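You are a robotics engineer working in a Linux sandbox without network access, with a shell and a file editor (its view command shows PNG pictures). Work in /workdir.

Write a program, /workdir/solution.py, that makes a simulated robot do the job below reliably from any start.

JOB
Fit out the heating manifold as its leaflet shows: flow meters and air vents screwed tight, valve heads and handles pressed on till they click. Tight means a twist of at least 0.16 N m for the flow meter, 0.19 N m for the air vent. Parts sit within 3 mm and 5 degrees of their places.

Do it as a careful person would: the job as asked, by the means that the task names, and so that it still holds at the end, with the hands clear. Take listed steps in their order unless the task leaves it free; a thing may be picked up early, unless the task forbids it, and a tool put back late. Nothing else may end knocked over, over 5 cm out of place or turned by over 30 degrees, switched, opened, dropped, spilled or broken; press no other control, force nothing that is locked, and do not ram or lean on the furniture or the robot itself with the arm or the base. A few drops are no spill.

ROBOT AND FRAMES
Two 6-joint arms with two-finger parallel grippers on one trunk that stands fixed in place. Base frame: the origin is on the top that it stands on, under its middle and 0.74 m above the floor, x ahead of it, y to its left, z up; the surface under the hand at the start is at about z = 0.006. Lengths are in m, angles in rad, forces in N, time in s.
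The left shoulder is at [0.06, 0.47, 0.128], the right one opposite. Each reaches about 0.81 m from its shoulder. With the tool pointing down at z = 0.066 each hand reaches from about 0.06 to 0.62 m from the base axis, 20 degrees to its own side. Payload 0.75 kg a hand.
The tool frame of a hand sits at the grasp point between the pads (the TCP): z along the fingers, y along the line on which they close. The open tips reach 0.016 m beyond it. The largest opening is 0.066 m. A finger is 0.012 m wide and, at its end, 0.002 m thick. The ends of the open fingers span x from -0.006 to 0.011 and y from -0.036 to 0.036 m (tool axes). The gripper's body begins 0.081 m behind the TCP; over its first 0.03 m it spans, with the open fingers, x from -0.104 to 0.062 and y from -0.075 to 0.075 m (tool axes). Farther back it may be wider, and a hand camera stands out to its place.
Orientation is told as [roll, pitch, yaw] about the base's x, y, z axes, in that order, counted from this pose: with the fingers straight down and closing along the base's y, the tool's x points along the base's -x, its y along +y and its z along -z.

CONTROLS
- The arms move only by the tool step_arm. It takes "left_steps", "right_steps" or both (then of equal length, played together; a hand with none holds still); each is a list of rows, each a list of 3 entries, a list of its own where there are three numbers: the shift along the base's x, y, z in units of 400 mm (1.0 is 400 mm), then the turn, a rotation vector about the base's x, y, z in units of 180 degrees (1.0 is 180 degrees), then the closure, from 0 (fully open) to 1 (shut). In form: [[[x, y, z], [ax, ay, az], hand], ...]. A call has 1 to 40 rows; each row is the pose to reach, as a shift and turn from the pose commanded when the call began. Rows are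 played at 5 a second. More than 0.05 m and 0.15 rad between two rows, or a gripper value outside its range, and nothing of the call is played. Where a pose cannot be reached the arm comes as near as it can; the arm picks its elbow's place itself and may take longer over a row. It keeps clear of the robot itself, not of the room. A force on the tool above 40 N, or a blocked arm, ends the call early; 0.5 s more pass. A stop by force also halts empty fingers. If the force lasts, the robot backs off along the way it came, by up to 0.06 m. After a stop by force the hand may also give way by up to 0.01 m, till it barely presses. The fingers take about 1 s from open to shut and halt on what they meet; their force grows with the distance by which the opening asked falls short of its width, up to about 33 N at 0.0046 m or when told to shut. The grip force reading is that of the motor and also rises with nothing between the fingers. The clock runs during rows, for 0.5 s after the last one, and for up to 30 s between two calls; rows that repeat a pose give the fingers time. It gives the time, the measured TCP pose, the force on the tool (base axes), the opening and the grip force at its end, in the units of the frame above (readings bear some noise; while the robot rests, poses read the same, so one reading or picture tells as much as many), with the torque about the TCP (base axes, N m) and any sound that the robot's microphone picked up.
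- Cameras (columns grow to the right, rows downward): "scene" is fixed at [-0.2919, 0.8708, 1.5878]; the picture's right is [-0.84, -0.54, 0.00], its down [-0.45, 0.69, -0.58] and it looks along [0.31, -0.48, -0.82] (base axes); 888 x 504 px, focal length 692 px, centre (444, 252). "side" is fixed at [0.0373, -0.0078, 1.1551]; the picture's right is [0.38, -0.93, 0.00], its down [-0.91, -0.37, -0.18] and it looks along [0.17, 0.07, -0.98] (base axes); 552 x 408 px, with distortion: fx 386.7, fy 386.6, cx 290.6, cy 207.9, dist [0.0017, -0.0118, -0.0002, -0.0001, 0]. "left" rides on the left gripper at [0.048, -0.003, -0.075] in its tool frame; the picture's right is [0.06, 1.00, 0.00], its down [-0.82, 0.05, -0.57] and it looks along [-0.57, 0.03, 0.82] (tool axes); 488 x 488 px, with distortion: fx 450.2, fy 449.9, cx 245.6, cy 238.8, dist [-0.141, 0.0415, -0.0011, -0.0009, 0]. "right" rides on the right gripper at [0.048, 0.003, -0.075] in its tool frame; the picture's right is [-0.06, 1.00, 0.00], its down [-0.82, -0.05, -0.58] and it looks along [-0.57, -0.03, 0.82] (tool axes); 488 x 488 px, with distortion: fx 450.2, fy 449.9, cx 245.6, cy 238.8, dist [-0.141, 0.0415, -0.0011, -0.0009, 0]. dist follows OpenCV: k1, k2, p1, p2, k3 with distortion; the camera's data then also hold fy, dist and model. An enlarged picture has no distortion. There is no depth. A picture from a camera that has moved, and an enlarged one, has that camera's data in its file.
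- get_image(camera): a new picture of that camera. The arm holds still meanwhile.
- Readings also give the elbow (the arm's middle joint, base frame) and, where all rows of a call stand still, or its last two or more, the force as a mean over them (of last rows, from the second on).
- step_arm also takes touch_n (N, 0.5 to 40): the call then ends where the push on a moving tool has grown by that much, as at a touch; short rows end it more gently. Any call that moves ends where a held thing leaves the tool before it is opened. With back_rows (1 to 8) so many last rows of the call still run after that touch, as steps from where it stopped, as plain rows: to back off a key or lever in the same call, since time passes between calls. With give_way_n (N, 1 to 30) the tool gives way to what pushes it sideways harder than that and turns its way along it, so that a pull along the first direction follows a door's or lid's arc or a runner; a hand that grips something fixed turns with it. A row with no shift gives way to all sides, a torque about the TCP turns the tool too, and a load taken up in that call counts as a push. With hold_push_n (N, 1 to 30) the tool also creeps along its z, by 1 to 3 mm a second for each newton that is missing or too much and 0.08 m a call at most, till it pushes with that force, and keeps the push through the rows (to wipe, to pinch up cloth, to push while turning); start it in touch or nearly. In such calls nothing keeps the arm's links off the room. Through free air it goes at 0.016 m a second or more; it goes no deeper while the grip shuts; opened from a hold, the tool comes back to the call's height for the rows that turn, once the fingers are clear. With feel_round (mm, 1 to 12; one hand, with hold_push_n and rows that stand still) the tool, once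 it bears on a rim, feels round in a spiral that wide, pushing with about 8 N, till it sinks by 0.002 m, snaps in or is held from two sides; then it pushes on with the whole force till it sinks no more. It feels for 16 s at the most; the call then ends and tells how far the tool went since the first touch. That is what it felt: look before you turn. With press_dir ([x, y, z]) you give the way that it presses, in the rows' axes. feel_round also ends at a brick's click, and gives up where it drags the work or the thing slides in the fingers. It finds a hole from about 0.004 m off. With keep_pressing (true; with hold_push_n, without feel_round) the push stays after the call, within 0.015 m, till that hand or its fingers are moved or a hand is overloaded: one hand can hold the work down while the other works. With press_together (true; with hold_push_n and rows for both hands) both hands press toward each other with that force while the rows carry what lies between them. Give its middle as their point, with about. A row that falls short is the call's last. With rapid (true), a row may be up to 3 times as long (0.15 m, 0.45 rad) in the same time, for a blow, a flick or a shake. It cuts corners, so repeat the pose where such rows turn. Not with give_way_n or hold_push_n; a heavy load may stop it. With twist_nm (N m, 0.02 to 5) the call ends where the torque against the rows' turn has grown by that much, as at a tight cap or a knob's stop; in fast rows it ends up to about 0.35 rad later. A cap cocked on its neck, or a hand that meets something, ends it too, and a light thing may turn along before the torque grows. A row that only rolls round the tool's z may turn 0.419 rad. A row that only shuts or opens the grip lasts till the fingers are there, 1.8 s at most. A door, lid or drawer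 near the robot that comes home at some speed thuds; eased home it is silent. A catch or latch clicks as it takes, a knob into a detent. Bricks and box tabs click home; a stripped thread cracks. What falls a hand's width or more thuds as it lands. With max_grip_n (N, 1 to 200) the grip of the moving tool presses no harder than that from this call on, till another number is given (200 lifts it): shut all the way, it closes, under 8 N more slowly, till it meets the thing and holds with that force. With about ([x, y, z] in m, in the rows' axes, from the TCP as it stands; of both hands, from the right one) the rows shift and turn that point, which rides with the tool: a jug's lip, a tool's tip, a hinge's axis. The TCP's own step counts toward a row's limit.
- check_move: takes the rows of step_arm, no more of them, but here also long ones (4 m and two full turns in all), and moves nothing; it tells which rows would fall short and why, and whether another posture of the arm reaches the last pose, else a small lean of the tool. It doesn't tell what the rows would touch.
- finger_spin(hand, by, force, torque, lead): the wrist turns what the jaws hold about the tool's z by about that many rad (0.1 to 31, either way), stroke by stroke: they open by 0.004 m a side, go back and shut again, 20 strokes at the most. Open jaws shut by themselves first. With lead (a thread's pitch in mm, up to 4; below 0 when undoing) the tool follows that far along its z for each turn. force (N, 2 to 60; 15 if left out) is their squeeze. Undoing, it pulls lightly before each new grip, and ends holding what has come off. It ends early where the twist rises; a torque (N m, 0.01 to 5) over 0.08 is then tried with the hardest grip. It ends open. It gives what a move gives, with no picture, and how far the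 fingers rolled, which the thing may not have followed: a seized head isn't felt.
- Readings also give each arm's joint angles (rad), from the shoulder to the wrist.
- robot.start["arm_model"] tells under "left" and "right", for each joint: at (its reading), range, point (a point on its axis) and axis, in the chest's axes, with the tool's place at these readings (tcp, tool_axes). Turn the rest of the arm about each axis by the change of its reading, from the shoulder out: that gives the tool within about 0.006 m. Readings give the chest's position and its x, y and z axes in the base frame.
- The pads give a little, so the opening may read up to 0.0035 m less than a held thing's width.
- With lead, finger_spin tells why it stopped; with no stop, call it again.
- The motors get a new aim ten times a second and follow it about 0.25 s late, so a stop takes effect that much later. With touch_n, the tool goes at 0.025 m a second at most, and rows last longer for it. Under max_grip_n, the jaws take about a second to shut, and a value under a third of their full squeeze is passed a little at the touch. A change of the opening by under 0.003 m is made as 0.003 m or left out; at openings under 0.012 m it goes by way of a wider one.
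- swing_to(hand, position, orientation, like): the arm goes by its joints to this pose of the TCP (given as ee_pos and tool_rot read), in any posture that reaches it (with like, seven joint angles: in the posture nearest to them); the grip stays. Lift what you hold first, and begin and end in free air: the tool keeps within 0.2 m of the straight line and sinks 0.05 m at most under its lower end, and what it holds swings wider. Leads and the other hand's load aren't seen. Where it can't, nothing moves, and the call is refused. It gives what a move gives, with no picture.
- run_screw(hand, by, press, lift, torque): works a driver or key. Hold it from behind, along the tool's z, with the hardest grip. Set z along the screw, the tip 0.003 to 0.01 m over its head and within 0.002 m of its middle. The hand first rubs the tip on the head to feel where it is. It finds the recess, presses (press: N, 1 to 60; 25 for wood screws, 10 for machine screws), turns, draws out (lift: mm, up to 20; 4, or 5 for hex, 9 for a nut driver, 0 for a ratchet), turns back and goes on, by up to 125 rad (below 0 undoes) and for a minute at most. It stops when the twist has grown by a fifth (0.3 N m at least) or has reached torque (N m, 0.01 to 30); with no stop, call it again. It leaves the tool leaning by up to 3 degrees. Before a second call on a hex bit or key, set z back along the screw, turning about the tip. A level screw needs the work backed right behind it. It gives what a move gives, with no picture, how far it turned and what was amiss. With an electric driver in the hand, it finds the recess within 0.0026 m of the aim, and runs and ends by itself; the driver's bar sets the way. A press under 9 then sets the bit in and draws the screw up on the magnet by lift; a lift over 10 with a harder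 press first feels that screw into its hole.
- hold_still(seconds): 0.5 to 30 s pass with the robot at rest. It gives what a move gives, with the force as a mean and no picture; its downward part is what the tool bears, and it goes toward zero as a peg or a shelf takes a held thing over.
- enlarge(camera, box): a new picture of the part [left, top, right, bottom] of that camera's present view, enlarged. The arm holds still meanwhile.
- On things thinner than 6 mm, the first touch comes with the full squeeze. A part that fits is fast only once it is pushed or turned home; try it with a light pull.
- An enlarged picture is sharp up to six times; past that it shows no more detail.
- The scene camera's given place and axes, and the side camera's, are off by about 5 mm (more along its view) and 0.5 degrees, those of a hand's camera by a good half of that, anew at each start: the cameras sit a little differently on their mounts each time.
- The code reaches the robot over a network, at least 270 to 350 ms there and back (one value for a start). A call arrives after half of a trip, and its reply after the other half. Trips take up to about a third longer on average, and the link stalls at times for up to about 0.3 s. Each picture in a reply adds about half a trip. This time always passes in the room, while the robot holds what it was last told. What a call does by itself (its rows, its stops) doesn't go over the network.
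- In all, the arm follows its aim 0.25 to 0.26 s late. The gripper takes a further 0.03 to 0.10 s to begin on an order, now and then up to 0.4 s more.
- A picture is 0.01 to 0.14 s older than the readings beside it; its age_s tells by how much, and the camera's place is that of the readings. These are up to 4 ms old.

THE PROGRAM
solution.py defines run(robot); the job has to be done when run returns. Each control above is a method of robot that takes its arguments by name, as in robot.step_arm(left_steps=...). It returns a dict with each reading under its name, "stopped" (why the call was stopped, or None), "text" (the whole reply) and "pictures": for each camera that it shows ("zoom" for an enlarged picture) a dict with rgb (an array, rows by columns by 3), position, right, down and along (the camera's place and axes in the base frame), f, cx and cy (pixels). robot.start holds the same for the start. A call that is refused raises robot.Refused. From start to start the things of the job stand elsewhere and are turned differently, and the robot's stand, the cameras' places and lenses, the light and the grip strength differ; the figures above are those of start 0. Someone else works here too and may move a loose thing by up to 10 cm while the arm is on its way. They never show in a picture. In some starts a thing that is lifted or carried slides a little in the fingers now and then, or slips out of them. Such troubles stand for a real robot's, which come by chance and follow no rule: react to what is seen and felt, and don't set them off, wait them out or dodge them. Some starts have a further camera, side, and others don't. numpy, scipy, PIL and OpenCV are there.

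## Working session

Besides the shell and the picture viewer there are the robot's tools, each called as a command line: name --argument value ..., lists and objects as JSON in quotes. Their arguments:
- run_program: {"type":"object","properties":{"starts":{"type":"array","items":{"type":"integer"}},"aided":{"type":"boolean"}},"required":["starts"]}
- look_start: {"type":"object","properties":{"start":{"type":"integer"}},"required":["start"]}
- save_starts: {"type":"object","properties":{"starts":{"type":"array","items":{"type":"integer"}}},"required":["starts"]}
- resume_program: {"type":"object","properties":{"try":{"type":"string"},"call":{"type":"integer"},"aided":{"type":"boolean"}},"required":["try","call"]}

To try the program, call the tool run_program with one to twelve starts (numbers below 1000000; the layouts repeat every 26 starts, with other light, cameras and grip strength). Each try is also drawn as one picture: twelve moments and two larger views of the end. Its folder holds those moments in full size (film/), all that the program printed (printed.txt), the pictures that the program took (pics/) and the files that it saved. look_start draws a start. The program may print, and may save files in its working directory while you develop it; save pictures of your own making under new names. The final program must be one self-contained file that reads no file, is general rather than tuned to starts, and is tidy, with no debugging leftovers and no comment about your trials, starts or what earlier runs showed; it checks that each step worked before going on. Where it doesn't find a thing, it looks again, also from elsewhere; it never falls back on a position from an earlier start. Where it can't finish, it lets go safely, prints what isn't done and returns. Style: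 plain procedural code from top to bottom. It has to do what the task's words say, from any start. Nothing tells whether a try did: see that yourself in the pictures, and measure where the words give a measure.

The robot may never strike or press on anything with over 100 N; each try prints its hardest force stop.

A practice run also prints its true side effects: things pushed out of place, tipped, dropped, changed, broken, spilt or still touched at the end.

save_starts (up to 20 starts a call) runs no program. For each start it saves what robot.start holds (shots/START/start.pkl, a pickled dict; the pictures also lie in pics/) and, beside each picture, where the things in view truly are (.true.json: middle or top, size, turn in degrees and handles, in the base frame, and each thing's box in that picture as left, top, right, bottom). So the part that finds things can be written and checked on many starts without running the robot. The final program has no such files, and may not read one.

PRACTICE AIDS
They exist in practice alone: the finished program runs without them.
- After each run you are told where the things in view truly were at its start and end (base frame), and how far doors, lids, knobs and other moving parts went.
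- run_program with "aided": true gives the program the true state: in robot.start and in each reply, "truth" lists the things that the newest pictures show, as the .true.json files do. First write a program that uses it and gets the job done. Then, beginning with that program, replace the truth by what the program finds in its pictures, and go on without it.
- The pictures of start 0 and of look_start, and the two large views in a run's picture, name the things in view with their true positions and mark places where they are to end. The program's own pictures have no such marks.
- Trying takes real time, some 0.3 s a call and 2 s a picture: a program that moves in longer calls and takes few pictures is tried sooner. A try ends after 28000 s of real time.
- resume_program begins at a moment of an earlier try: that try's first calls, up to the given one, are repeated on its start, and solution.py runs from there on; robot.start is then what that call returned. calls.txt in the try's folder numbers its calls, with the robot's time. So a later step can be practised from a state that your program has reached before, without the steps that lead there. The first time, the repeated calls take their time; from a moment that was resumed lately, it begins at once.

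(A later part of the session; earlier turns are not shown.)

run_program --starts '[2000,2001,2002,2003,2004,2005,2006,2007,2008,2009,2010,2011]'

```text
start 2000: the program ran to its end; ended at 2142 s after 1193 calls; force stops 0; side effects: none; picture: runs/044_start2000/film.png
truly, at the start (base frame, m): flow meter middle [0.469, -0.189, 0.013], turned 173.0 degrees; flow meter middle [0.209, -0.016, 0.013], turned 36.0 degrees; flow meter middle [0.208, -0.297, 0.013], turned -114.0 degrees; flow meter middle [0.351, -0.355, 0.013], turned 153.0 degrees; air vent middle [0.192, -0.216, 0.017], turned -74.0 degrees; air vent middle [0.462, 0.011, 0.016], turned 62.0 degrees; valve head middle [0.084, 0.274, 0.02], turned -115.0 degrees; valve head middle [0.353, 0.238, 0.02], turned 163.0 degrees; valve head middle [0.498, 0.289, 0.02], turned 95.0 degrees; valve head middle [0.254, 0.263, 0.02], turned 157.0 degrees; valve handle middle [0.094, 0.162, 0.008], turned 121.0 degrees; valve handle middle [0.439, 0.365, 0.008], turned -17.0 degrees; manifold leaflet middle [0.62, -0.005, 0.133], turned -91.0 degrees
truly, at the end (base frame, m): flow meter middle [0.39, -0.08, 0.123], turned -27.0 degrees; flow meter middle [0.39, -0.03, 0.123], turned -120.0 degrees; flow meter middle [0.39, 0.07, 0.123], turned 148.0 degrees; flow meter middle [0.39, 0.02, 0.123], turned -88.0 degrees; air vent middle [0.3, -0.14, 0.098], turned -66.0 degrees; air vent middle [0.39, -0.14, 0.132], turned 2.0 degrees; valve head middle [0.3, -0.08, 0.107], turned -108.0 degrees; valve head middle [0.3, -0.03, 0.107], turned 107.0 degrees; valve head middle [0.3, 0.07, 0.107], turned 62.0 degrees; valve head middle [0.3, 0.02, 0.107], turned 112.0 degrees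; valve handle middle [0.39, 0.13, 0.126], turned 90.0 degrees; valve handle middle [0.3, 0.13, 0.092], turned 90.0 degrees; cable grommet middle [0.21, -0.58, 0.023], turned -90.0 degrees; consumer unit cover middle [0.355, -0.53, 0.013], turned -90.0 degrees; cable grommet middle [0.21, -0.64, 0.023], turned -90.0 degrees; cable grommet middle [0.21, -0.7, 0.023], turned -90.0 degrees
One flow meter is tight at 0.28 N m.
One flow meter is tight at 0.27 N m.
One flow meter is tight at 0.29 N m.
The flow meter slipped out of the fingers; looking for it.
One flow meter is tight at 0.31 N m.
One air vent is tight at 0.31 N m.
One air vent is tight at 0.34 N m.
One valve head clicked home.
One valve head clicked home.
One valve head clicked home.
One valve head clicked home.
One red handle clicked home.
One blue handle clicked home.

start 2001: the program ran to its end; ended at 2133 s after 1147 calls; force stops 1, the hardest at 40 N; side effects: none; picture: runs/044_start2001/film.png
truly, at the start (base frame, m): flow meter middle [0.312, -0.188, 0.013], turned 168.0 degrees; flow meter middle [0.5, -0.311, 0.013], turned -102.0 degrees; flow meter middle [0.153, -0.33, 0.013], turned 70.0 degrees; flow meter middle [0.157, 0.013, 0.013], turned -115.0 degrees; air vent middle [0.08, -0.29, 0.017], turned -175.0 degrees; air vent middle [0.166, -0.221, 0.016], turned 144.0 degrees; valve head middle [0.308, 0.424, 0.02], turned 22.0 degrees; valve head middle [0.229, 0.081, 0.02], turned -99.0 degrees; valve head middle [0.463, 0.081, 0.02], turned 91.0 degrees; valve head middle [0.283, 0.319, 0.02], turned 122.0 degrees; valve handle middle [0.23, 0.214, 0.008], turned 72.0 degrees; valve handle middle [0.484, 0.227, 0.008], turned 10.0 degrees; cover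 screw middle [0.215, -0.455, 0.016], turned -90.0 degrees; cover screw middle [0.215, -0.495, 0.016], turned -90.0 degrees; consumer unit cover middle [0.355, -0.53, 0.013], turned -90.0 degrees; cable grommet middle [0.21, -0.58, 0.023], turned -90.0 degrees
truly, at the end (base frame, m): flow meter middle [0.39, 0.02, 0.123], turned -128.0 degrees; flow meter middle [0.39, -0.08, 0.123], turned -39.0 degrees; flow meter middle [0.39, -0.03, 0.123], turned -96.0 degrees; flow meter middle [0.39, 0.07, 0.123], turned 80.0 degrees; air vent middle [0.3, -0.14, 0.098], turned -22.0 degrees; air vent middle [0.39, -0.14, 0.132], turned -67.0 degrees; valve head middle [0.3, -0.03, 0.107], turned 112.0 degrees; valve head middle [0.3, -0.08, 0.108], turned -58.0 degrees; valve head middle [0.3, 0.07, 0.107], turned 89.0 degrees; valve head middle [0.3, 0.02, 0.107], turned 100.0 degrees; valve handle middle [0.39, 0.13, 0.126], turned 90.0 degrees; valve handle middle [0.3, 0.13, 0.092], turned 90.0 degrees; cable grommet middle [0.21, -0.58, 0.023], turned -90.0 degrees; consumer unit cover middle [0.355, -0.53, 0.013], turned -90.0 degrees; cover screw middle [0.215, -0.495, 0.016], turned -90.0 degrees; cable grommet middle [0.21, -0.64, 0.023], turned -90.0 degrees
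One flow meter is tight at 0.28 N m.
One flow meter is tight at 0.28 N m.
One flow meter is tight at 0.30 N m.
One flow meter is tight at 0.28 N m.
One air vent is tight at 0.33 N m.
One air vent is tight at 0.31 N m.
One valve head clicked home.
One valve head clicked home.
One valve head clicked home.
One valve head clicked home.
One red handle clicked home.
One blue handle clicked home.

start 2002: the program ran to its end; ended at 2400 s after 1322 calls; force stops 1, the hardest at 40 N; side effects: none; picture: runs/044_start2002/film.png
truly, at the start (base frame, m): flow meter middle [0.469, -0.252, 0.013], turned 133.0 degrees; flow meter middle [0.395, -0.192, 0.013], turned -109.0 degrees; flow meter middle [0.238, -0.144, 0.013], turned -133.0 degrees; flow meter middle [0.108, -0.102, 0.013], turned 80.0 degrees; air vent middle [0.285, -0.368, 0.017], turned -30.0 degrees; air vent middle [0.435, -0.311, 0.016], turned -176.0 degrees; valve head middle [0.471, 0.096, 0.02], turned -96.0 degrees; valve head middle [0.342, 0.226, 0.02], turned 71.0 degrees; valve head middle [0.219, 0.135, 0.02], turned 137.0 degrees; valve head middle [0.51, 0.347, 0.02], turned -115.0 degrees; valve handle middle [0.129, 0.156, 0.008], turned 93.0 degrees; valve handle middle [0.248, 0.021, 0.008], turned 103.0 degrees; manifold leaflet middle [0.614, 0.005, 0.133], turned -90.0 degrees
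truly, at the end (base frame, m): flow meter middle [0.39, -0.03, 0.123], turned -52.0 degrees; flow meter middle [0.39, -0.08, 0.123], turned -153.0 degrees; flow meter middle [0.39, 0.02, 0.123], turned -151.0 degrees; flow meter middle [0.39, 0.07, 0.123], turned -164.0 degrees; air vent middle [0.39, -0.14, 0.132], turned -59.0 degrees; air vent middle [0.3, -0.14, 0.098], turned -100.0 degrees; valve head middle [0.299, -0.078, 0.108], turned 88.0 degrees; valve head middle [0.3, 0.07, 0.107], turned 92.0 degrees; valve head middle [0.3, 0.02, 0.107], turned -162.0 degrees; valve head middle [0.3, -0.03, 0.107], turned 121.0 degrees; valve handle middle [0.39, 0.13, 0.126], turned -89.0 degrees; valve handle middle [0.3, 0.13, 0.092], turned -90.0 degrees; consumer unit cover middle [0.355, -0.53, 0.013], turned -90.0 degrees; cable grommet middle [0.21, -0.7, 0.023], turned -90.0 degrees; comb busbar middle [0.21, -0.821, 0.021], turned -90.0 degrees
The flow meter slipped out of the fingers; looking for it.
One flow meter is tight at 0.29 N m.
One flow meter is tight at 0.37 N m.
The flow meter slipped out of the fingers; looking for it.
One flow meter is tight at 0.26 N m.
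One flow meter is tight at 0.32 N m.
One air vent is tight at 0.31 N m.
One air vent is tight at 0.35 N m.
One valve head clicked home.
One valve head clicked home.
One valve head clicked home.
One valve head clicked home.
One red handle clicked home.
One blue handle clicked home.

start 2003: the program ran to its end; ended at 5298 s after 2492 calls; force stops 0; side effects: none; picture: runs/044_start2003/film.png
truly, at the start (base frame, m): flow meter middle [0.177, -0.243, 0.013], turned -125.0 degrees; flow meter middle [0.212, 0.035, 0.013], turned 89.0 degrees; flow meter middle [0.096, 0.04, 0.013], turned -123.0 degrees; flow meter middle [0.314, -0.262, 0.013], turned -125.0 degrees; air vent middle [0.384, -0.089, 0.016], turned -72.0 degrees; air vent middle [0.479, 0.039, 0.017], turned 170.0 degrees; valve head middle [0.156, 0.14, 0.02], turned 83.0 degrees; valve head middle [0.47, 0.206, 0.02], turned -44.0 degrees; valve head middle [0.179, 0.361, 0.02], turned -1.0 degrees; valve head middle [0.338, 0.351, 0.02], turned 167.0 degrees; valve handle middle [0.075, 0.333, 0.008], turned 93.0 degrees; valve handle middle [0.34, 0.421, 0.008], turned 146.0 degrees; cover screw middle [0.215, -0.355, 0.016], turned -90.0 degrees; manifold leaflet middle [0.614, 0.105, 0.133], turned -90.0 degrees; consumer unit cover middle [0.355, -0.43, 0.013], turned -90.0 degrees; cable grommet middle [0.21, -0.48, 0.023], turned -90.0 degrees
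truly, at the end (base frame, m): flow meter middle [0.39, 0.17, 0.123], turned -96.0 degrees; flow meter middle [0.39, 0.07, 0.123], turned 64.0 degrees; flow meter middle [0.39, 0.12, 0.123], turned 67.0 degrees; flow meter middle [0.39, 0.02, 0.123], turned -89.0 degrees; air vent middle [0.39, -0.04, 0.132], turned -30.0 degrees; air vent middle [0.3, -0.04, 0.098], turned 107.0 degrees; valve head middle [0.3, 0.12, 0.107], turned -79.0 degrees; valve head middle [0.3, 0.07, 0.107], turned 82.0 degrees; valve head middle [0.3, 0.02, 0.107], turned -101.0 degrees; valve head middle [0.3, 0.17, 0.107], turned 78.0 degrees; valve handle middle [0.39, 0.23, 0.126], turned -90.0 degrees; valve handle middle [0.3, 0.23, 0.092], turned -90.0 degrees; cable grommet middle [0.21, -0.54, 0.023], turned -90.0 degrees; cable grommet middle [0.21, -0.48, 0.023], turned -90.0 degrees; consumer unit cover middle [0.355, -0.43, 0.013], turned -90.0 degrees; cover screw middle [0.215, -0.395, 0.016], turned -90.0 degrees
One flow meter is tight at 0.29 N m.
One flow meter is tight at 0.26 N m.
One flow meter is tight at 0.27 N m.
One flow meter is tight at 0.35 N m.
One air vent is tight at 0.32 N m.
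One air vent is tight at 0.38 N m.
One valve head clicked home.
One valve head clicked home.
One valve head clicked home.
One valve head clicked home.
One red handle clicked home.
One blue handle clicked home.

start 2004: the program ran to its end; ended at 1862 s after 943 calls; force stops 4, the hardest at 44 N; side effects: none; picture: runs/044_start2004/film.png
truly, at the start (base frame, m): flow meter middle [0.275, -0.261, 0.013], turned -49.0 degrees; flow meter middle [0.237, -0.022, 0.013], turned -60.0 degrees; flow meter middle [0.203, 0.129, 0.013], turned 5.0 degrees; flow meter middle [0.464, -0.047, 0.013], turned 62.0 degrees; air vent middle [0.174, -0.066, 0.017], turned 139.0 degrees; air vent middle [0.349, 0.067, 0.029], turned -143.0 degrees; valve head middle [0.357, 0.374, 0.02], turned 12.0 degrees; valve head middle [0.19, 0.275, 0.02], turned 77.0 degrees; valve head middle [0.58, 0.467, 0.02], turned 124.0 degrees; valve head middle [0.259, 0.484, 0.02], turned 47.0 degrees; valve handle middle [0.11, 0.161, 0.008], turned 34.0 degrees; valve handle middle [0.223, 0.38, 0.008], turned 163.0 degrees; cable grommet middle [0.21, -0.48, 0.023], turned -90.0 degrees; consumer unit cover middle [0.355, -0.43, 0.013], turned -90.0 degrees; cable grommet middle [0.21, -0.54, 0.023], turned -90.0 degrees; cable grommet middle [0.21, -0.6, 0.023], turned -90.0 degrees
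truly, at the end (base frame, m): flow meter middle [0.39, 0.07, 0.123], turned -95.0 degrees; flow meter middle [0.39, 0.12, 0.123], turned 70.0 degrees; flow meter middle [0.366, 0.016, 0.025], turned -1.0 degrees; flow meter middle [0.39, 0.02, 0.123], turned -66.0 degrees; air vent middle [0.174, -0.066, 0.017], turned 139.0 degrees; air vent middle [0.401, 0.31, 0.017], turned 102.0 degrees; valve head middle [0.357, 0.374, 0.02], turned 12.0 degrees; valve head middle [0.19, 0.275, 0.02], turned 77.0 degrees; valve head middle [0.58, 0.467, 0.02], turned 124.0 degrees; valve head middle [0.259, 0.484, 0.02], turned 47.0 degrees; valve handle middle [0.11, 0.161, 0.008], turned 34.0 degrees; valve handle middle [0.223, 0.38, 0.008], turned 163.0 degrees; cable grommet middle [0.21, -0.54, 0.023], turned -90.0 degrees; cable grommet middle [0.21, -0.6, 0.023], turned -90.0 degrees; cable grommet middle [0.21, -0.48, 0.023], turned -90.0 degrees; consumer unit cover middle [0.355, -0.43, 0.013], turned -90.0 degrees
One flow meter is tight at 0.29 N m.
One flow meter is tight at 0.31 N m.
One flow meter is tight at 0.28 N m.
Not done: one flow meter is not fitted.
Not done: one air vent is not fitted.
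Not done: one air vent is not fitted.
Not done: one valve head is not fitted.
Not done: one valve head is not fitted.
Not done: one valve head is not fitted.
Not done: one valve head is not fitted.
Not done: one red handle is not fitted.
Not done: one blue handle is not fitted.

start 2005: the program ran to its end; ended at 2302 s after 1278 calls; force stops 0; side effects: none; picture: runs/044_start2005/film.png
truly, at the start (base frame, m): flow meter middle [0.334, -0.086, 0.013], turned -172.0 degrees; flow meter middle [0.198, 0.092, 0.013], turned -133.0 degrees; flow meter middle [0.491, 0.204, 0.013], turned -103.0 degrees; flow meter middle [0.384, -0.279, 0.013], turned -173.0 degrees; air vent middle [0.168, -0.125, 0.017], turned -25.0 degrees; air vent middle [0.476, -0.058, 0.016], turned 49.0 degrees; valve head middle [0.345, 0.437, 0.02], turned 129.0 degrees; valve head middle [0.223, 0.268, 0.02], turned 107.0 degrees; valve head middle [0.205, 0.187, 0.02], turned -158.0 degrees; valve head middle [0.228, 0.367, 0.02], turned -79.0 degrees; valve handle middle [0.155, 0.314, 0.008], turned 112.0 degrees; valve handle middle [0.202, -0.045, 0.008], turned 161.0 degrees; cover screw middle [0.215, -0.355, 0.016], turned -90.0 degrees; manifold leaflet middle [0.622, 0.178, 0.133], turned -89.0 degrees; cover screw middle [0.215, -0.395, 0.016], turned -90.0 degrees
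truly, at the end (base frame, m): flow meter middle [0.39, 0.17, 0.123], turned -36.0 degrees; flow meter middle [0.39, 0.02, 0.123], turned -156.0 degrees; flow meter middle [0.39, 0.12, 0.123], turned 36.0 degrees; flow meter middle [0.39, 0.07, 0.123], turned -107.0 degrees; air vent middle [0.39, -0.04, 0.132], turned -118.0 degrees; air vent middle [0.3, -0.04, 0.098], turned -29.0 degrees; valve head middle [0.3, 0.171, 0.107], turned -106.0 degrees; valve head middle [0.3, 0.07, 0.107], turned 80.0 degrees; valve head middle [0.3, 0.02, 0.107], turned 79.0 degrees; valve head middle [0.3, 0.12, 0.107], turned 74.0 degrees; valve handle middle [0.39, 0.23, 0.126], turned -90.0 degrees; valve handle middle [0.3, 0.23, 0.092], turned -90.0 degrees; cable grommet middle [0.21, -0.54, 0.023], turned -90.0 degrees; cable grommet middle [0.21, -0.6, 0.023], turned -90.0 degrees; consumer unit cover middle [0.355, -0.43, 0.013], turned -90.0 degrees; cover screw middle [0.215, -0.395, 0.016], turned -90.0 degrees
The flow meter slipped out of the fingers; looking for it.
One flow meter is tight at 0.29 N m.
One flow meter is tight at 0.31 N m.
One flow meter is tight at 0.31 N m.
One flow meter is tight at 0.28 N m.
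One air vent is tight at 0.32 N m.
One air vent is tight at 0.36 N m.
One valve head clicked home.
One valve head clicked home.
One valve head clicked home.
One valve head clicked home.
One red handle clicked home.
One blue handle clicked home.

start 2006: the program ran to its end; ended at 109 s after 52 calls; force stops 0; side effects: none; picture: runs/044_start2006/film.png
truly, at the start (base frame, m): flow meter middle [0.096, -0.085, 0.013], turned -8.0 degrees; flow meter middle [0.297, -0.367, 0.013], turned -92.0 degrees; flow meter middle [0.522, -0.31, 0.013], turned -163.0 degrees; flow meter middle [0.172, -0.161, 0.013], turned 130.0 degrees; air vent middle [0.204, -0.375, 0.016], turned 176.0 degrees; air vent middle [0.445, -0.056, 0.02], turned 36.0 degrees; valve head middle [0.397, 0.272, 0.02], turned 116.0 degrees; valve head middle [0.39, 0.376, 0.02], turned 177.0 degrees; valve head middle [0.191, 0.27, 0.02], turned 45.0 degrees; valve head middle [0.176, 0.134, 0.02], turned 134.0 degrees; valve handle middle [0.062, 0.305, 0.008], turned 66.0 degrees; valve handle middle [0.204, 0.025, 0.008], turned -112.0 degrees; manifold leaflet middle [0.614, 0.011, 0.133], turned -88.0 degrees
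truly, at the end (base frame, m): flow meter middle [0.096, -0.085, 0.013], turned -8.0 degrees; flow meter middle [0.297, -0.367, 0.013], turned -92.0 degrees; flow meter middle [0.522, -0.31, 0.013], turned -163.0 degrees; flow meter middle [0.172, -0.161, 0.013], turned 130.0 degrees; air vent middle [0.204, -0.375, 0.016], turned 176.0 degrees; air vent middle [0.445, -0.056, 0.02], turned 36.0 degrees; valve head middle [0.397, 0.272, 0.02], turned 116.0 degrees; valve head middle [0.39, 0.376, 0.02], turned 177.0 degrees; valve head middle [0.191, 0.27, 0.02], turned 45.0 degrees; valve head middle [0.176, 0.134, 0.02], turned 134.0 degrees; valve handle middle [0.062, 0.305, 0.008], turned 66.0 degrees; valve handle middle [0.204, 0.025, 0.008], turned -112.0 degrees; cable grommet middle [0.21, -0.58, 0.023], turned -90.0 degrees; consumer unit cover middle [0.355, -0.53, 0.013], turned -90.0 degrees; cover screw middle [0.215, -0.495, 0.016], turned -90.0 degrees; cable grommet middle [0.21, -0.64, 0.023], turned -90.0 degrees
The manifold could not be made out.
Not done: one flow meter is not fitted.
Not done: one flow meter is not fitted.
Not done: one flow meter is not fitted.
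Not done: one flow meter is not fitted.
Not done: one air vent is not fitted.
Not done: one air vent is not fitted.
Not done: one valve head is not fitted.
Not done: one valve head is not fitted.
Not done: one valve head is not fitted.
Not done: one valve head is not fitted.
Not done: one red handle is not fitted.
Not done: one blue handle is not fitted.

start 2007: the program ran to its end; ended at 2437 s after 1272 calls; force stops 0; side effects: none; picture: runs/044_start2007/film.png
truly, at the start (base frame, m): flow meter middle [0.252, -0.163, 0.013], turned -167.0 degrees; flow meter middle [0.246, -0.05, 0.015], turned 157.0 degrees; flow meter middle [0.463, -0.019, 0.013], turned -106.0 degrees; flow meter middle [0.164, -0.203, 0.013], turned -58.0 degrees; air vent middle [0.342, -0.073, 0.029], turned -104.0 degrees; air vent middle [0.175, -0.043, 0.016], turned 68.0 degrees; valve head middle [0.381, 0.389, 0.02], turned -22.0 degrees; valve head middle [0.409, 0.258, 0.02], turned -90.0 degrees; valve head middle [0.344, 0.3, 0.02], turned -5.0 degrees; valve head middle [0.16, 0.095, 0.02], turned 1.0 degrees; valve handle middle [0.085, 0.257, 0.008], turned 17.0 degrees; valve handle middle [0.259, 0.273, 0.008], turned -162.0 degrees; manifold leaflet middle [0.607, -0.009, 0.133], turned -87.0 degrees
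truly, at the end (base frame, m): flow meter middle [0.39, -0.08, 0.123], turned -91.0 degrees; flow meter middle [0.39, 0.02, 0.123], turned 66.0 degrees; flow meter middle [0.39, 0.07, 0.123], turned 38.0 degrees; flow meter middle [0.39, -0.03, 0.123], turned -144.0 degrees; air vent middle [0.39, -0.14, 0.132], turned -68.0 degrees; air vent middle [0.3, -0.14, 0.098], turned -32.0 degrees; valve head middle [0.3, -0.03, 0.107], turned 79.0 degrees; valve head middle [0.3, 0.071, 0.107], turned 69.0 degrees; valve head middle [0.3, 0.02, 0.107], turned 130.0 degrees; valve head middle [0.3, -0.08, 0.107], turned -88.0 degrees; valve handle middle [0.39, 0.13, 0.126], turned -90.0 degrees; valve handle middle [0.3, 0.13, 0.092], turned 90.0 degrees; cable grommet middle [0.21, -0.58, 0.023], turned -90.0 degrees; consumer unit cover middle [0.355, -0.53, 0.013], turned -90.0 degrees; cable grommet middle [0.21, -0.64, 0.023], turned -90.0 degrees; cable grommet middle [0.21, -0.7, 0.023], turned -90.0 degrees
The flow meter slipped out of the fingers; looking for it.
One flow meter is tight at 0.29 N m.
One flow meter is tight at 0.26 N m.
One flow meter is tight at 0.31 N m.
One flow meter is tight at 0.29 N m.
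One air vent is tight at 0.32 N m.
One air vent is tight at 0.32 N m.
One valve head clicked home.
One valve head clicked home.
One valve head clicked home.
One valve head clicked home.
One red handle clicked home.
One blue handle clicked home.

start 2008: the program ran to its end; ended at 2254 s after 1247 calls; force stops 0; side effects: none; picture: runs/044_start2008/film.png
truly, at the start (base frame, m): flow meter middle [0.149, -0.072, 0.013], turned -104.0 degrees; flow meter middle [0.39, -0.258, 0.013], turned -39.0 degrees; flow meter middle [0.168, -0.184, 0.013], turned 7.0 degrees; flow meter middle [0.486, -0.194, 0.013], turned 91.0 degrees; air vent middle [0.483, -0.014, 0.016], turned -130.0 degrees; air vent middle [0.437, 0.012, 0.016], turned -9.0 degrees; valve head middle [0.236, 0.168, 0.02], turned 135.0 degrees; valve head middle [0.337, 0.522, 0.02], turned -97.0 degrees; valve head middle [0.142, 0.143, 0.02], turned 146.0 degrees; valve head middle [0.104, 0.288, 0.02], turned 2.0 degrees; valve handle middle [0.474, 0.164, 0.008], turned 16.0 degrees; valve handle middle [0.118, 0.027, 0.008], turned 112.0 degrees; manifold leaflet middle [0.614, 0.105, 0.133], turned -90.0 degrees; consumer unit cover middle [0.355, -0.43, 0.013], turned -90.0 degrees
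truly, at the end (base frame, m): flow meter middle [0.39, 0.12, 0.123], turned -91.0 degrees; flow meter middle [0.39, 0.17, 0.123], turned 78.0 degrees; flow meter middle [0.39, 0.07, 0.123], turned 6.0 degrees; flow meter middle [0.39, 0.02, 0.123], turned -48.0 degrees; air vent middle [0.39, -0.04, 0.132], turned -45.0 degrees; air vent middle [0.3, -0.04, 0.098], turned -48.0 degrees; valve head middle [0.3, 0.02, 0.107], turned -100.0 degrees; valve head middle [0.3, 0.12, 0.107], turned 88.0 degrees; valve head middle [0.3, 0.071, 0.107], turned -98.0 degrees; valve head middle [0.3, 0.17, 0.107], turned 86.0 degrees; valve handle middle [0.39, 0.23, 0.126], turned -89.0 degrees; valve handle middle [0.3, 0.23, 0.092], turned -90.0 degrees; cable grommet middle [0.21, -0.54, 0.023], turned -90.0 degrees; cable grommet middle [0.21, -0.6, 0.023], turned -90.0 degrees; cable grommet middle [0.21, -0.48, 0.023], turned -90.0 degrees; consumer unit cover middle [0.355, -0.43, 0.013], turned -90.0 degrees
The air vent slipped out of the fingers; looking for it.
One flow meter is tight at 0.30 N m.
One flow meter is tight at 0.27 N m.
One flow meter is tight at 0.29 N m.
One flow meter is tight at 0.44 N m.
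One air vent is tight at 0.39 N m.
One air vent is tight at 0.31 N m.
One valve head clicked home.
One valve head clicked home.
One valve head clicked home.
One valve head clicked home.
One red handle clicked home.
One blue handle clicked home.

start 2009: the program ran to its end; ended at 2590 s after 1383 calls; force stops 0; side effects: none; picture: runs/044_start2009/film.png
truly, at the start (base frame, m): flow meter middle [0.482, -0.279, 0.013], turned -100.0 degrees; flow meter middle [0.172, -0.257, 0.013], turned -3.0 degrees; flow meter middle [0.181, -0.161, 0.013], turned -171.0 degrees; flow meter middle [0.271, -0.344, 0.013], turned -177.0 degrees; air vent middle [0.448, -0.355, 0.017], turned 84.0 degrees; air vent middle [0.352, -0.062, 0.029], turned -3.0 degrees; valve head middle [0.243, 0.241, 0.02], turned -42.0 degrees; valve head middle [0.136, 0.33, 0.02], turned 20.0 degrees; valve head middle [0.491, 0.274, 0.02], turned 127.0 degrees; valve head middle [0.185, 0.124, 0.02], turned 99.0 degrees; valve handle middle [0.289, 0.376, 0.008], turned 17.0 degrees; valve handle middle [0.358, 0.231, 0.008], turned -98.0 degrees; manifold leaflet middle [0.616, 0.014, 0.133], turned -89.0 degrees; consumer unit cover middle [0.355, -0.53, 0.013], turned -90.0 degrees
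truly, at the end (base frame, m): flow meter middle [0.39, 0.07, 0.123], turned -58.0 degrees; flow meter middle [0.39, 0.02, 0.123], turned -84.0 degrees; flow meter middle [0.39, -0.03, 0.123], turned -27.0 degrees; flow meter middle [0.39, -0.08, 0.123], turned 155.0 degrees; air vent middle [0.39, -0.14, 0.132], turned -5.0 degrees; air vent middle [0.3, -0.14, 0.098], turned 21.0 degrees; valve head middle [0.3, 0.02, 0.107], turned 101.0 degrees; valve head middle [0.3, -0.08, 0.107], turned -36.0 degrees; valve head middle [0.3, -0.03, 0.107], turned 79.0 degrees; valve head middle [0.3, 0.07, 0.107], turned 59.0 degrees; valve handle middle [0.39, 0.13, 0.126], turned 90.0 degrees; valve handle middle [0.3, 0.13, 0.092], turned 90.0 degrees; cable grommet middle [0.21, -0.58, 0.023], turned -90.0 degrees; consumer unit cover middle [0.355, -0.53, 0.013], turned -90.0 degrees; cable grommet middle [0.21, -0.64, 0.023], turned -90.0 degrees; cable grommet middle [0.21, -0.7, 0.023], turned -90.0 degrees
One flow meter is tight at 0.33 N m.
One flow meter is tight at 0.34 N m.
One flow meter is tight at 0.27 N m.
The flow meter slipped out of the fingers; looking for it.
One flow meter is tight at 0.33 N m.
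One air vent is tight at 0.31 N m.
One air vent is tight at 0.32 N m.
One valve head clicked home.
One valve head clicked home.
One valve head clicked home.
The valve head slipped out of the fingers; looking for it.
One valve head clicked home.
One red handle clicked home.
One blue handle clicked home.

start 2010: the program ran to its end; ended at 2186 s after 1177 calls; force stops 1, the hardest at 40 N; side effects: none; picture: runs/044_start2010/film.png
truly, at the start (base frame, m): flow meter middle [0.143, -0.004, 0.013], turned 133.0 degrees; flow meter middle [0.182, -0.135, 0.013], turned 127.0 degrees; flow meter middle [0.461, -0.022, 0.013], turned 29.0 degrees; flow meter middle [0.568, -0.262, 0.013], turned -178.0 degrees; air vent middle [0.238, -0.019, 0.016], turned 160.0 degrees; air vent middle [0.209, -0.197, 0.024], turned 179.0 degrees; valve head middle [0.473, 0.265, 0.02], turned 27.0 degrees; valve head middle [0.219, 0.1, 0.02], turned -8.0 degrees; valve head middle [0.036, 0.316, 0.02], turned 158.0 degrees; valve head middle [0.113, 0.153, 0.02], turned -180.0 degrees; valve handle middle [0.161, 0.249, 0.008], turned 12.0 degrees; valve handle middle [0.341, 0.466, 0.008], turned -126.0 degrees; manifold leaflet middle [0.614, 0.105, 0.133], turned -90.0 degrees; consumer unit cover middle [0.355, -0.43, 0.013], turned -90.0 degrees
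truly, at the end (base frame, m): flow meter middle [0.39, 0.12, 0.123], turned 34.0 degrees; flow meter middle [0.39, 0.02, 0.123], turned -57.0 degrees; flow meter middle [0.39, 0.17, 0.123], turned 93.0 degrees; flow meter middle [0.39, 0.07, 0.123], turned -88.0 degrees; air vent middle [0.39, -0.04, 0.132], turned 152.0 degrees; air vent middle [0.3, -0.04, 0.098], turned -92.0 degrees; valve head middle [0.3, 0.02, 0.107], turned -98.0 degrees; valve head middle [0.3, 0.07, 0.107], turned 101.0 degrees; valve head middle [0.3, 0.12, 0.107], turned -110.0 degrees; valve head middle [0.3, 0.17, 0.107], turned -108.0 degrees; valve handle middle [0.39, 0.23, 0.126], turned -90.0 degrees; valve handle middle [0.3, 0.23, 0.092], turned -90.0 degrees; cable grommet middle [0.21, -0.54, 0.023], turned -90.0 degrees; cable grommet middle [0.21, -0.6, 0.023], turned -90.0 degrees; cable grommet middle [0.21, -0.48, 0.023], turned -90.0 degrees; consumer unit cover middle [0.355, -0.43, 0.013], turned -90.0 degrees
One flow meter is tight at 0.30 N m.
One flow meter is tight at 0.27 N m.
One flow meter is tight at 0.27 N m.
One flow meter is tight at 0.29 N m.
One air vent is tight at 0.35 N m.
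One air vent is tight at 0.31 N m.
One valve head clicked home.
One valve head clicked home.
One valve head clicked home.
One valve head clicked home.
One red handle clicked home.
One blue handle clicked home.

start 2011: the program ran to its end; ended at 2253 s after 1175 calls; force stops 0; side effects: none; picture: runs/044_start2011/film.png
truly, at the start (base frame, m): flow meter middle [0.14, -0.157, 0.013], turned -72.0 degrees; flow meter middle [0.128, -0.01, 0.013], turned 121.0 degrees; flow meter middle [0.218, -0.079, 0.013], turned 94.0 degrees; flow meter middle [0.351, -0.355, 0.013], turned -117.0 degrees; air vent middle [0.249, -0.37, 0.016], turned -87.0 degrees; air vent middle [0.184, -0.244, 0.017], turned 62.0 degrees; valve head middle [0.471, 0.093, 0.02], turned -144.0 degrees; valve head middle [0.236, 0.089, 0.02], turned 94.0 degrees; valve head middle [0.044, 0.232, 0.02], turned 48.0 degrees; valve head middle [0.447, 0.227, 0.02], turned 79.0 degrees; valve handle middle [0.372, 0.407, 0.008], turned 44.0 degrees; valve handle middle [0.247, 0.008, 0.008], turned -98.0 degrees; manifold leaflet middle [0.618, 0.026, 0.133], turned -91.0 degrees; consumer unit cover middle [0.355, -0.53, 0.013], turned -90.0 degrees
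truly, at the end (base frame, m): flow meter middle [0.39, -0.08, 0.123], turned -148.0 degrees; flow meter middle [0.39, 0.02, 0.123], turned -66.0 degrees; flow meter middle [0.39, -0.03, 0.123], turned 44.0 degrees; flow meter middle [0.39, 0.07, 0.123], turned 41.0 degrees; air vent middle [0.3, -0.14, 0.098], turned -63.0 degrees; air vent middle [0.39, -0.14, 0.132], turned -66.0 degrees; valve head middle [0.3, 0.02, 0.107], turned 143.0 degrees; valve head middle [0.3, -0.08, 0.107], turned 81.0 degrees; valve head middle [0.3, 0.07, 0.107], turned 100.0 degrees; valve head middle [0.3, -0.029, 0.107], turned 123.0 degrees; valve handle middle [0.39, 0.13, 0.126], turned 90.0 degrees; valve handle middle [0.3, 0.13, 0.092], turned 90.0 degrees; cable grommet middle [0.21, -0.58, 0.023], turned -90.0 degrees; consumer unit cover middle [0.355, -0.53, 0.013], turned -90.0 degrees; cable grommet middle [0.21, -0.64, 0.023], turned -90.0 degrees; cable grommet middle [0.21, -0.7, 0.023], turned -90.0 degrees
One flow meter is tight at 0.29 N m.
One flow meter is tight at 0.31 N m.
One flow meter is tight at 0.29 N m.
One flow meter is tight at 0.32 N m.
One air vent is tight at 0.33 N m.
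One air vent is tight at 0.34 N m.
One valve head clicked home.
One valve head clicked home.
One valve head clicked home.
One valve head clicked home.
One red handle clicked home.
One blue handle clicked home.
```

```bash
cd /workdir && ls runs | tail -15 && wc -l src/*.py && cat runs/044_start2006/printed.txt && ls runs/044_start2006/pics | head -80 && cat runs/044_start2006/calls.txt | head -70
```

```text
043_start91
043_start93
043_start96
044_start2000
044_start2001
044_start2002
044_start2003
044_start2004
044_start2005
044_start2006
044_start2007
044_start2008
044_start2009
044_start2010
044_start2011
   188 src/a_geometry.py
    70 src/b_models.py
   111 src/c_arms.py
   187 src/d_vision.py
   119 src/e_motion.py
   190 src/f_plan.py
   118 src/g_calib.py
   187 src/h_parts.py
   140 src/i_survey.py
   252 src/j_grips.py
   151 src/k_hold.py
   258 src/l_fasten.py
   100 src/m_run.py
    54 src/x_dev.py
  2125 total
The manifold could not be made out.
Not done: one flow meter is not fitted.
Not done: one flow meter is not fitted.
Not done: one flow meter is not fitted.
Not done: one flow meter is not fitted.
Not done: one air vent is not fitted.
Not done: one air vent is not fitted.
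Not done: one valve head is not fitted.
Not done: one valve head is not fitted.
Not done: one valve head is not fitted.
Not done: one valve head is not fitted.
Not done: one red handle is not fitted.
Not done: one blue handle is not fitted.
000_left.json
000_left.png
000_right.json
000_right.png
000_scene.json
000_scene.png
000_side.json
000_side.png
003_scene.json
003_scene.png
007_left.json
007_left.png
011_left.json
011_left.png
015_left.json
015_left.png
019_left.json
019_left.png
023_left.json
023_left.png
027_left.json
027_left.png
031_left.json
031_left.png
035_left.json
035_left.png
039_left.json
039_left.png
043_left.json
043_left.png
047_left.json
047_left.png
051_left.json
051_left.png
055_left.json
055_left.png
059_left.json
059_left.png
063_left.json
063_left.png
066_left.json
066_left.png
1 2.2 s swing_to
2 4.7 s swing_to
3 5.1 s get_image
4 10.8 s step_arm
5 12.1 s hold_still
6 12.4 s get_image
7 15.8 s step_arm
8 17.1 s hold_still
9 17.5 s get_image
10 20.9 s step_arm
11 22.2 s hold_still
12 22.6 s get_image
13 27.3 s step_arm
14 28.6 s hold_still
15 29.0 s get_image
16 35.8 s step_arm
17 37.1 s hold_still
18 37.5 s get_image
19 45.0 s step_arm
20 46.4 s hold_still
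21 46.8 s get_image
22 54.3 s step_arm
23 55.6 s hold_still
24 56.0 s get_image
25 59.7 s step_arm
26 61.1 s hold_still
27 61.4 s get_image
28 67.3 s step_arm
29 68.7 s hold_still
30 69.1 s get_image
31 72.5 s step_arm
32 73.9 s hold_still
33 74.2 s get_image
34 77.8 s step_arm
35 79.2 s hold_still
36 79.6 s get_image
37 83.1 s step_arm
38 84.5 s hold_still
39 84.8 s get_image
40 87.8 s step_arm
41 89.2 s hold_still
42 89.6 s get_image
43 93.2 s step_arm
44 94.6 s hold_still
45 94.9 s get_image
46 98.4 s step_arm
47 99.8 s hold_still
48 100.2 s get_image
49 102.6 s step_arm
50 104.0 s hold_still
51 104.3 s get_image
52 109.2 s step_arm
```

```bash
cd /workdir && cat src/g_calib.py && cat src/m_run.py
```

```text
# ---------------------------------------------------------------- finding the manifold, gauging the arms

PARK = np.array([-0.3, -0.45, 1.6, 0, 1.7, -0.3])


def wake(robot):
    """Set out what is known at the start."""
    S.robot, S.last, S.arms, S.views, S.manifold = robot, robot.start, {}, [], None
    S.parts, S.heard, S.known_merits = [], [], {}  # the loose parts; the sounds since a part last went to its seat
    S.last_seen, S.blocked = None, []  # where a missing part was last seen; where something unseen was felt
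    S.seats = [Record(kind=kind, pose=pose, state="empty", turned=0.0) for kind in HOMES for pose in HOMES[kind]]
    for hand in HANDS:
        mount = invert(read_pose(hand, robot.start)) @ camera_pose(robot.start["pictures"][hand])
        S.arms[hand] = Record(
            base=np.eye(4), offsets=np.zeros(6), mount=mount, told_mount=mount,  # where the arm and its camera are
            sightings=[], errors=np.zeros(18), doubt=0.005,  # what it has been gauged from, and how well
            way=np.zeros(6), trim=np.zeros(6),  # how each joint last moved; the correction to its aim
            barred=[],  # tool poses beyond which the robot would not go
            closure=0.0, held=None, bench_tints=[])


def manifold_fits(picture):
    """Fits of the manifold, in the robot's frame, to the picture of a fixed camera."""
    view, fits = make_view(picture, camera_pose(picture)), []
    guesses = [frame(turn(yaw * Z), (x, y, 0))
               for x, y, yaw in product((0.28, 0.38), np.arange(-0.2, 0.31, 0.1), np.arange(-0.15, 0.16, 0.05))]
    for _, pose in slide_outline(view, MANIFOLD, guesses, 0.07 / view.pose[2, 3], 0.01, shrink=1)[:4]:
        start = frame(turn(turn_of(pose)[2] * Z), drop_onto(view, project(view, pose[:3, 3]), 0))
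        fits.append(fit_outline([view], MANIFOLD, start, [0.02, 0.02, 1e-4, 0.01, 0.01, 0.05], (3, 2, 2), 0.006))
    return fits


def spot_manifold():
    """The manifold's rough pose in the robot's frame, from the fixed camera that shows it best, or None."""
    best, first = Record(pose=None, share=0.35), S.robot.start["pictures"]
    for fresh, camera in product((True, False), ("scene", "side")):
        if camera in first and best.share < 0.6:
            picture = (call("get_image", camera=camera)["pictures"] if fresh else first)[camera]
            best = max([best] + manifold_fits(picture), key=lambda fit: fit.share)
    return best.pose


def arm_with(hand, errors):
    """Base, joint offsets and camera mount that go with a set of errors."""
    arm = S.arms[hand]
    return (invert(S.manifold) @ shift(errors[:3]) @ spin(errors[3:6], shoulder(hand)), errors[6:12],
            nudged(arm.told_mount, errors[12:], np.eye(3)))


def sight_manifold(view, span):
    """Note where the manifold truly lies in this view; gives whether it was made out."""
    start, eye, axis = np.eye(4), view.pose[:3, 3], view.pose[:3, 2]
    blockers = part_solids()
    if span:
        rolls = [spin(angle * axis, eye) for angle in np.arange(-int(span / 0.03), span / 0.03) * 0.02]
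        start = (slide_outline(view, MANIFOLD, rolls, span, 0.005, blockers) or [(0, start)])[0][1]
    fit = fit_outline([view], MANIFOLD, start, [0.015] * 3 + [0.04] * 3, (10, 7, 5, 3, 2, 2), 0.004, blockers)
    note('sight', view.hand, round(fit.share, 2), fit.count, np.round(fit.pose[:3, 3] * 1000, 1), np.round(np.degrees(turn_of(fit.pose)), 2))
    if fit.share < 0.6 or fit.count < 250:
        return False
    spread = invert(fit.sureness) * 4 + np.diag([0.0003] * 3 + [0.002] * 3) ** 2
    weights = np.linalg.cholesky(invert(spread)).T
    S.arms[view.hand].sightings.append((view.joints, invert(view.pose) @ fit.pose, weights))
    return True


def gauge(hand):
    """Fit the arm's errors to all of its sightings of the manifold."""
    arm = S.arms[hand]
    joints, seen, weights = map(np.array, zip(*arm.sightings))
    doubt = np.array([0.02, 0.02, 0.004, 0.004, 0.004, 0.02,  # base
                      0.002, 0.015, 0.015, 0.05, 0.05, 0.06,  # joints
                      0.003, 0.003, 0.003, 0.005, 0.005, 0.005])  # camera

    def misfit(scaled):
        base, offsets, mount = arm_with(hand, scaled * doubt)
        poses = base @ linkage(hand, joints + offsets)[0] @ mount @ seen
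        return np.append(weights @ np.hstack([poses[:, :3, 3], turn_of(poses)])[..., None], scaled)

    arm.errors = least_squares(misfit, arm.errors / doubt, loss="soft_l1", f_scale=2).x * doubt
    arm.base, arm.offsets, arm.mount = arm_with(hand, arm.errors)


def viewpoint(hand, target, distance, heading, tilt):
    """The tool pose from which the hand's camera sees target in the free part of its picture."""
    pose = pointing(np.zeros(3), heading, tilt)
    camera = pose @ S.arms[hand].mount
    return shift(target - carry(camera, distance * unit(np.array([0, -0.1, 1])))) @ pose


def calibrate(hand):
    """Look at the manifold from many sides and fit the arm's errors; gives whether that worked."""
    arm = S.arms[hand]
    foot = carry(arm.base, shoulder(hand))
    stations = product((-0.19, -0.1, 0, 0.09), (0.22, 0.3, 0.36), np.linspace(-1.8, 1.8, 9), (-0.45, -0.1, 0.25))
    poses = [viewpoint(hand, np.array([0, y, 0.06]), distance, np.arctan2(y - foot[1], -foot[0]) + heading, tilt)
             for y, distance, heading, tilt in stations]
    joints = joints_for(hand, np.array(poses))
    joints = joints[reachable(joints) & (joints[:, 4] > 0.6) & (joints[:, 2] > 0.65)]
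    joints = joints[clearance(hand, joints, OPEN, obstacles(), far=0.06) > 0.055]
    chosen = [joints[length((joints - np.median(joints, 0))).argmin()]]
    while len(chosen) < 16:
        chosen.append(joints[length((joints[:, None] - chosen) * [2, 1.5, 1.5, 1.5, 1.5, 0.7]).min(1).argmax()])
    for batch in (chosen[:9], chosen[9:]):
        while batch and len(arm.sightings) < 9:
            nearest = int(np.argmin(np.abs(np.array(batch) - joints_now(hand)).max(1))) if arm.sightings else 0
            if arrive(hand, batch.pop(nearest), OPEN):
                view = look(hand)
                S.views.append(view)
                if sight_manifold(view, 0.2 if len(arm.sightings) < 3 else 0.06):
                    gauge(hand)
                    note('gauge', np.round(arm.errors[:3] * 1000, 1), np.round(np.degrees(arm.errors[3:12]), 2), np.round(arm.errors[12:15] * 1000, 1), np.round(np.degrees(arm.errors[15:]), 2))
    arm.doubt = 0.0015
    for view in S.views:
        view.pose = tool_at(view.hand, view.joints) @ S.arms[view.hand].mount
    return len(arm.sightings) >= 6


# ---------------------------------------------------------------- the job

def move_part(parts, direct):
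    """Take one of these parts and set it on a seat, or lay it by for a better grip; gives whether there was a way."""
    choice = choose_pick(parts, direct) if parts else None
    if choice:
        part, hand, way = choice
        if pick_up(hand, part, way):
            if look_in_hand(hand) and direct and abs(grip_width(hand) + 0.002 - SITES[part.kind][0][0]) < 0.003:
                set_on_seat(hand)
            rid_hand(hand)
    return bool(choice)


def hemmed_in(part):
    """Whether the parts that get fitted before this one would leave no good way to take it."""
    rank = list(HOMES).index
    fitted = [seat for seat in S.seats if rank(seat.kind) <= rank(part.kind)]
    waiting = [other for other in S.parts if other is not part and rank(other.kind) >= rank(part.kind)]
    solids = fixtures() + solids_of(fitted + waiting)
    merit = max((way.merit for hand, site in product(HANDS, SITES[part.kind])
                 for way in ways_to_pick(hand, part, site, solids).values()), default=0)
    note('later', part.kind, np.round(part.pose[:3, 3] * 1000), round(merit, 2))
    return merit < 1.2


def clear_ahead():
    """Move the parts that lie in tight places to the free bench, while there is room to reach them."""
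    for _ in range(6):
        tight = [part for part in S.parts if length(part.pose[:2, 3] * [1, 0.6]) < 0.16 and hemmed_in(part)]
        if not any(move_part([part], False) for part in tight):
            return
        find_parts()


def next_step(kind):
    """Make a loose part of this kind fast, else bring one nearer to a seat; gives whether there was a way."""
    for seat in S.seats:
        if seat.state == "loose":
            (screw_tight if kind in THREADS else press_home)(seat)
            note('SEAT', kind, seat.state)
            return True
    find_parts()
    return move_part([part for part in S.parts if part.kind == kind], True)


def fit_all(kind):
    """Put parts of this kind on all of their seats and make each fast; gives whether that worked."""
    seats, fresh_looks = [seat for seat in S.seats if seat.kind == kind], 0
    for _ in range(16 + 6 * len(seats)):
        checkpoint('next')
        if all(seat.state == "fast" for seat in seats) or fresh_looks > 2:
            break
        try:
            for hand in HANDS:
                rid_hand(hand)
            if not next_step(kind):
                note('look afresh')
                S.parts, S.views, fresh_looks = [], [], fresh_looks + 1
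        except S.robot.Refused as refusal:
            print("The robot refused a move:", refusal)
            for hand in HANDS:
                relax(hand)
    return all(seat.state == "fast" for seat in seats)


def fit_out():
    """Do the steps in the leaflet's order, each only once the one before it is done."""
    if not get_bearings():
        print("The manifold could not be made out.")
        return
    notice(S.views)
    find_parts()
    checkpoint('surveyed')
    clear_ahead()
    for kind in HOMES:
        if not fit_all(kind):
            return


def withdraw():
    """Leave both hands empty and clear of the work."""
    for hand in HANDS:
        if S.manifold is not None:
            rid_hand(hand)
            park(hand)


def run(robot):
    wake(robot)
    for stage in (fit_out, withdraw):
        try:
            stage()
        except robot.Refused as refusal:
            print("The robot refused a move:", refusal)
    for seat in S.seats:
        if seat.state != "fast":
            print(f"Not done: one {seat.kind} is {'not fitted' if seat.state == 'empty' else 'still loose'}.")
```

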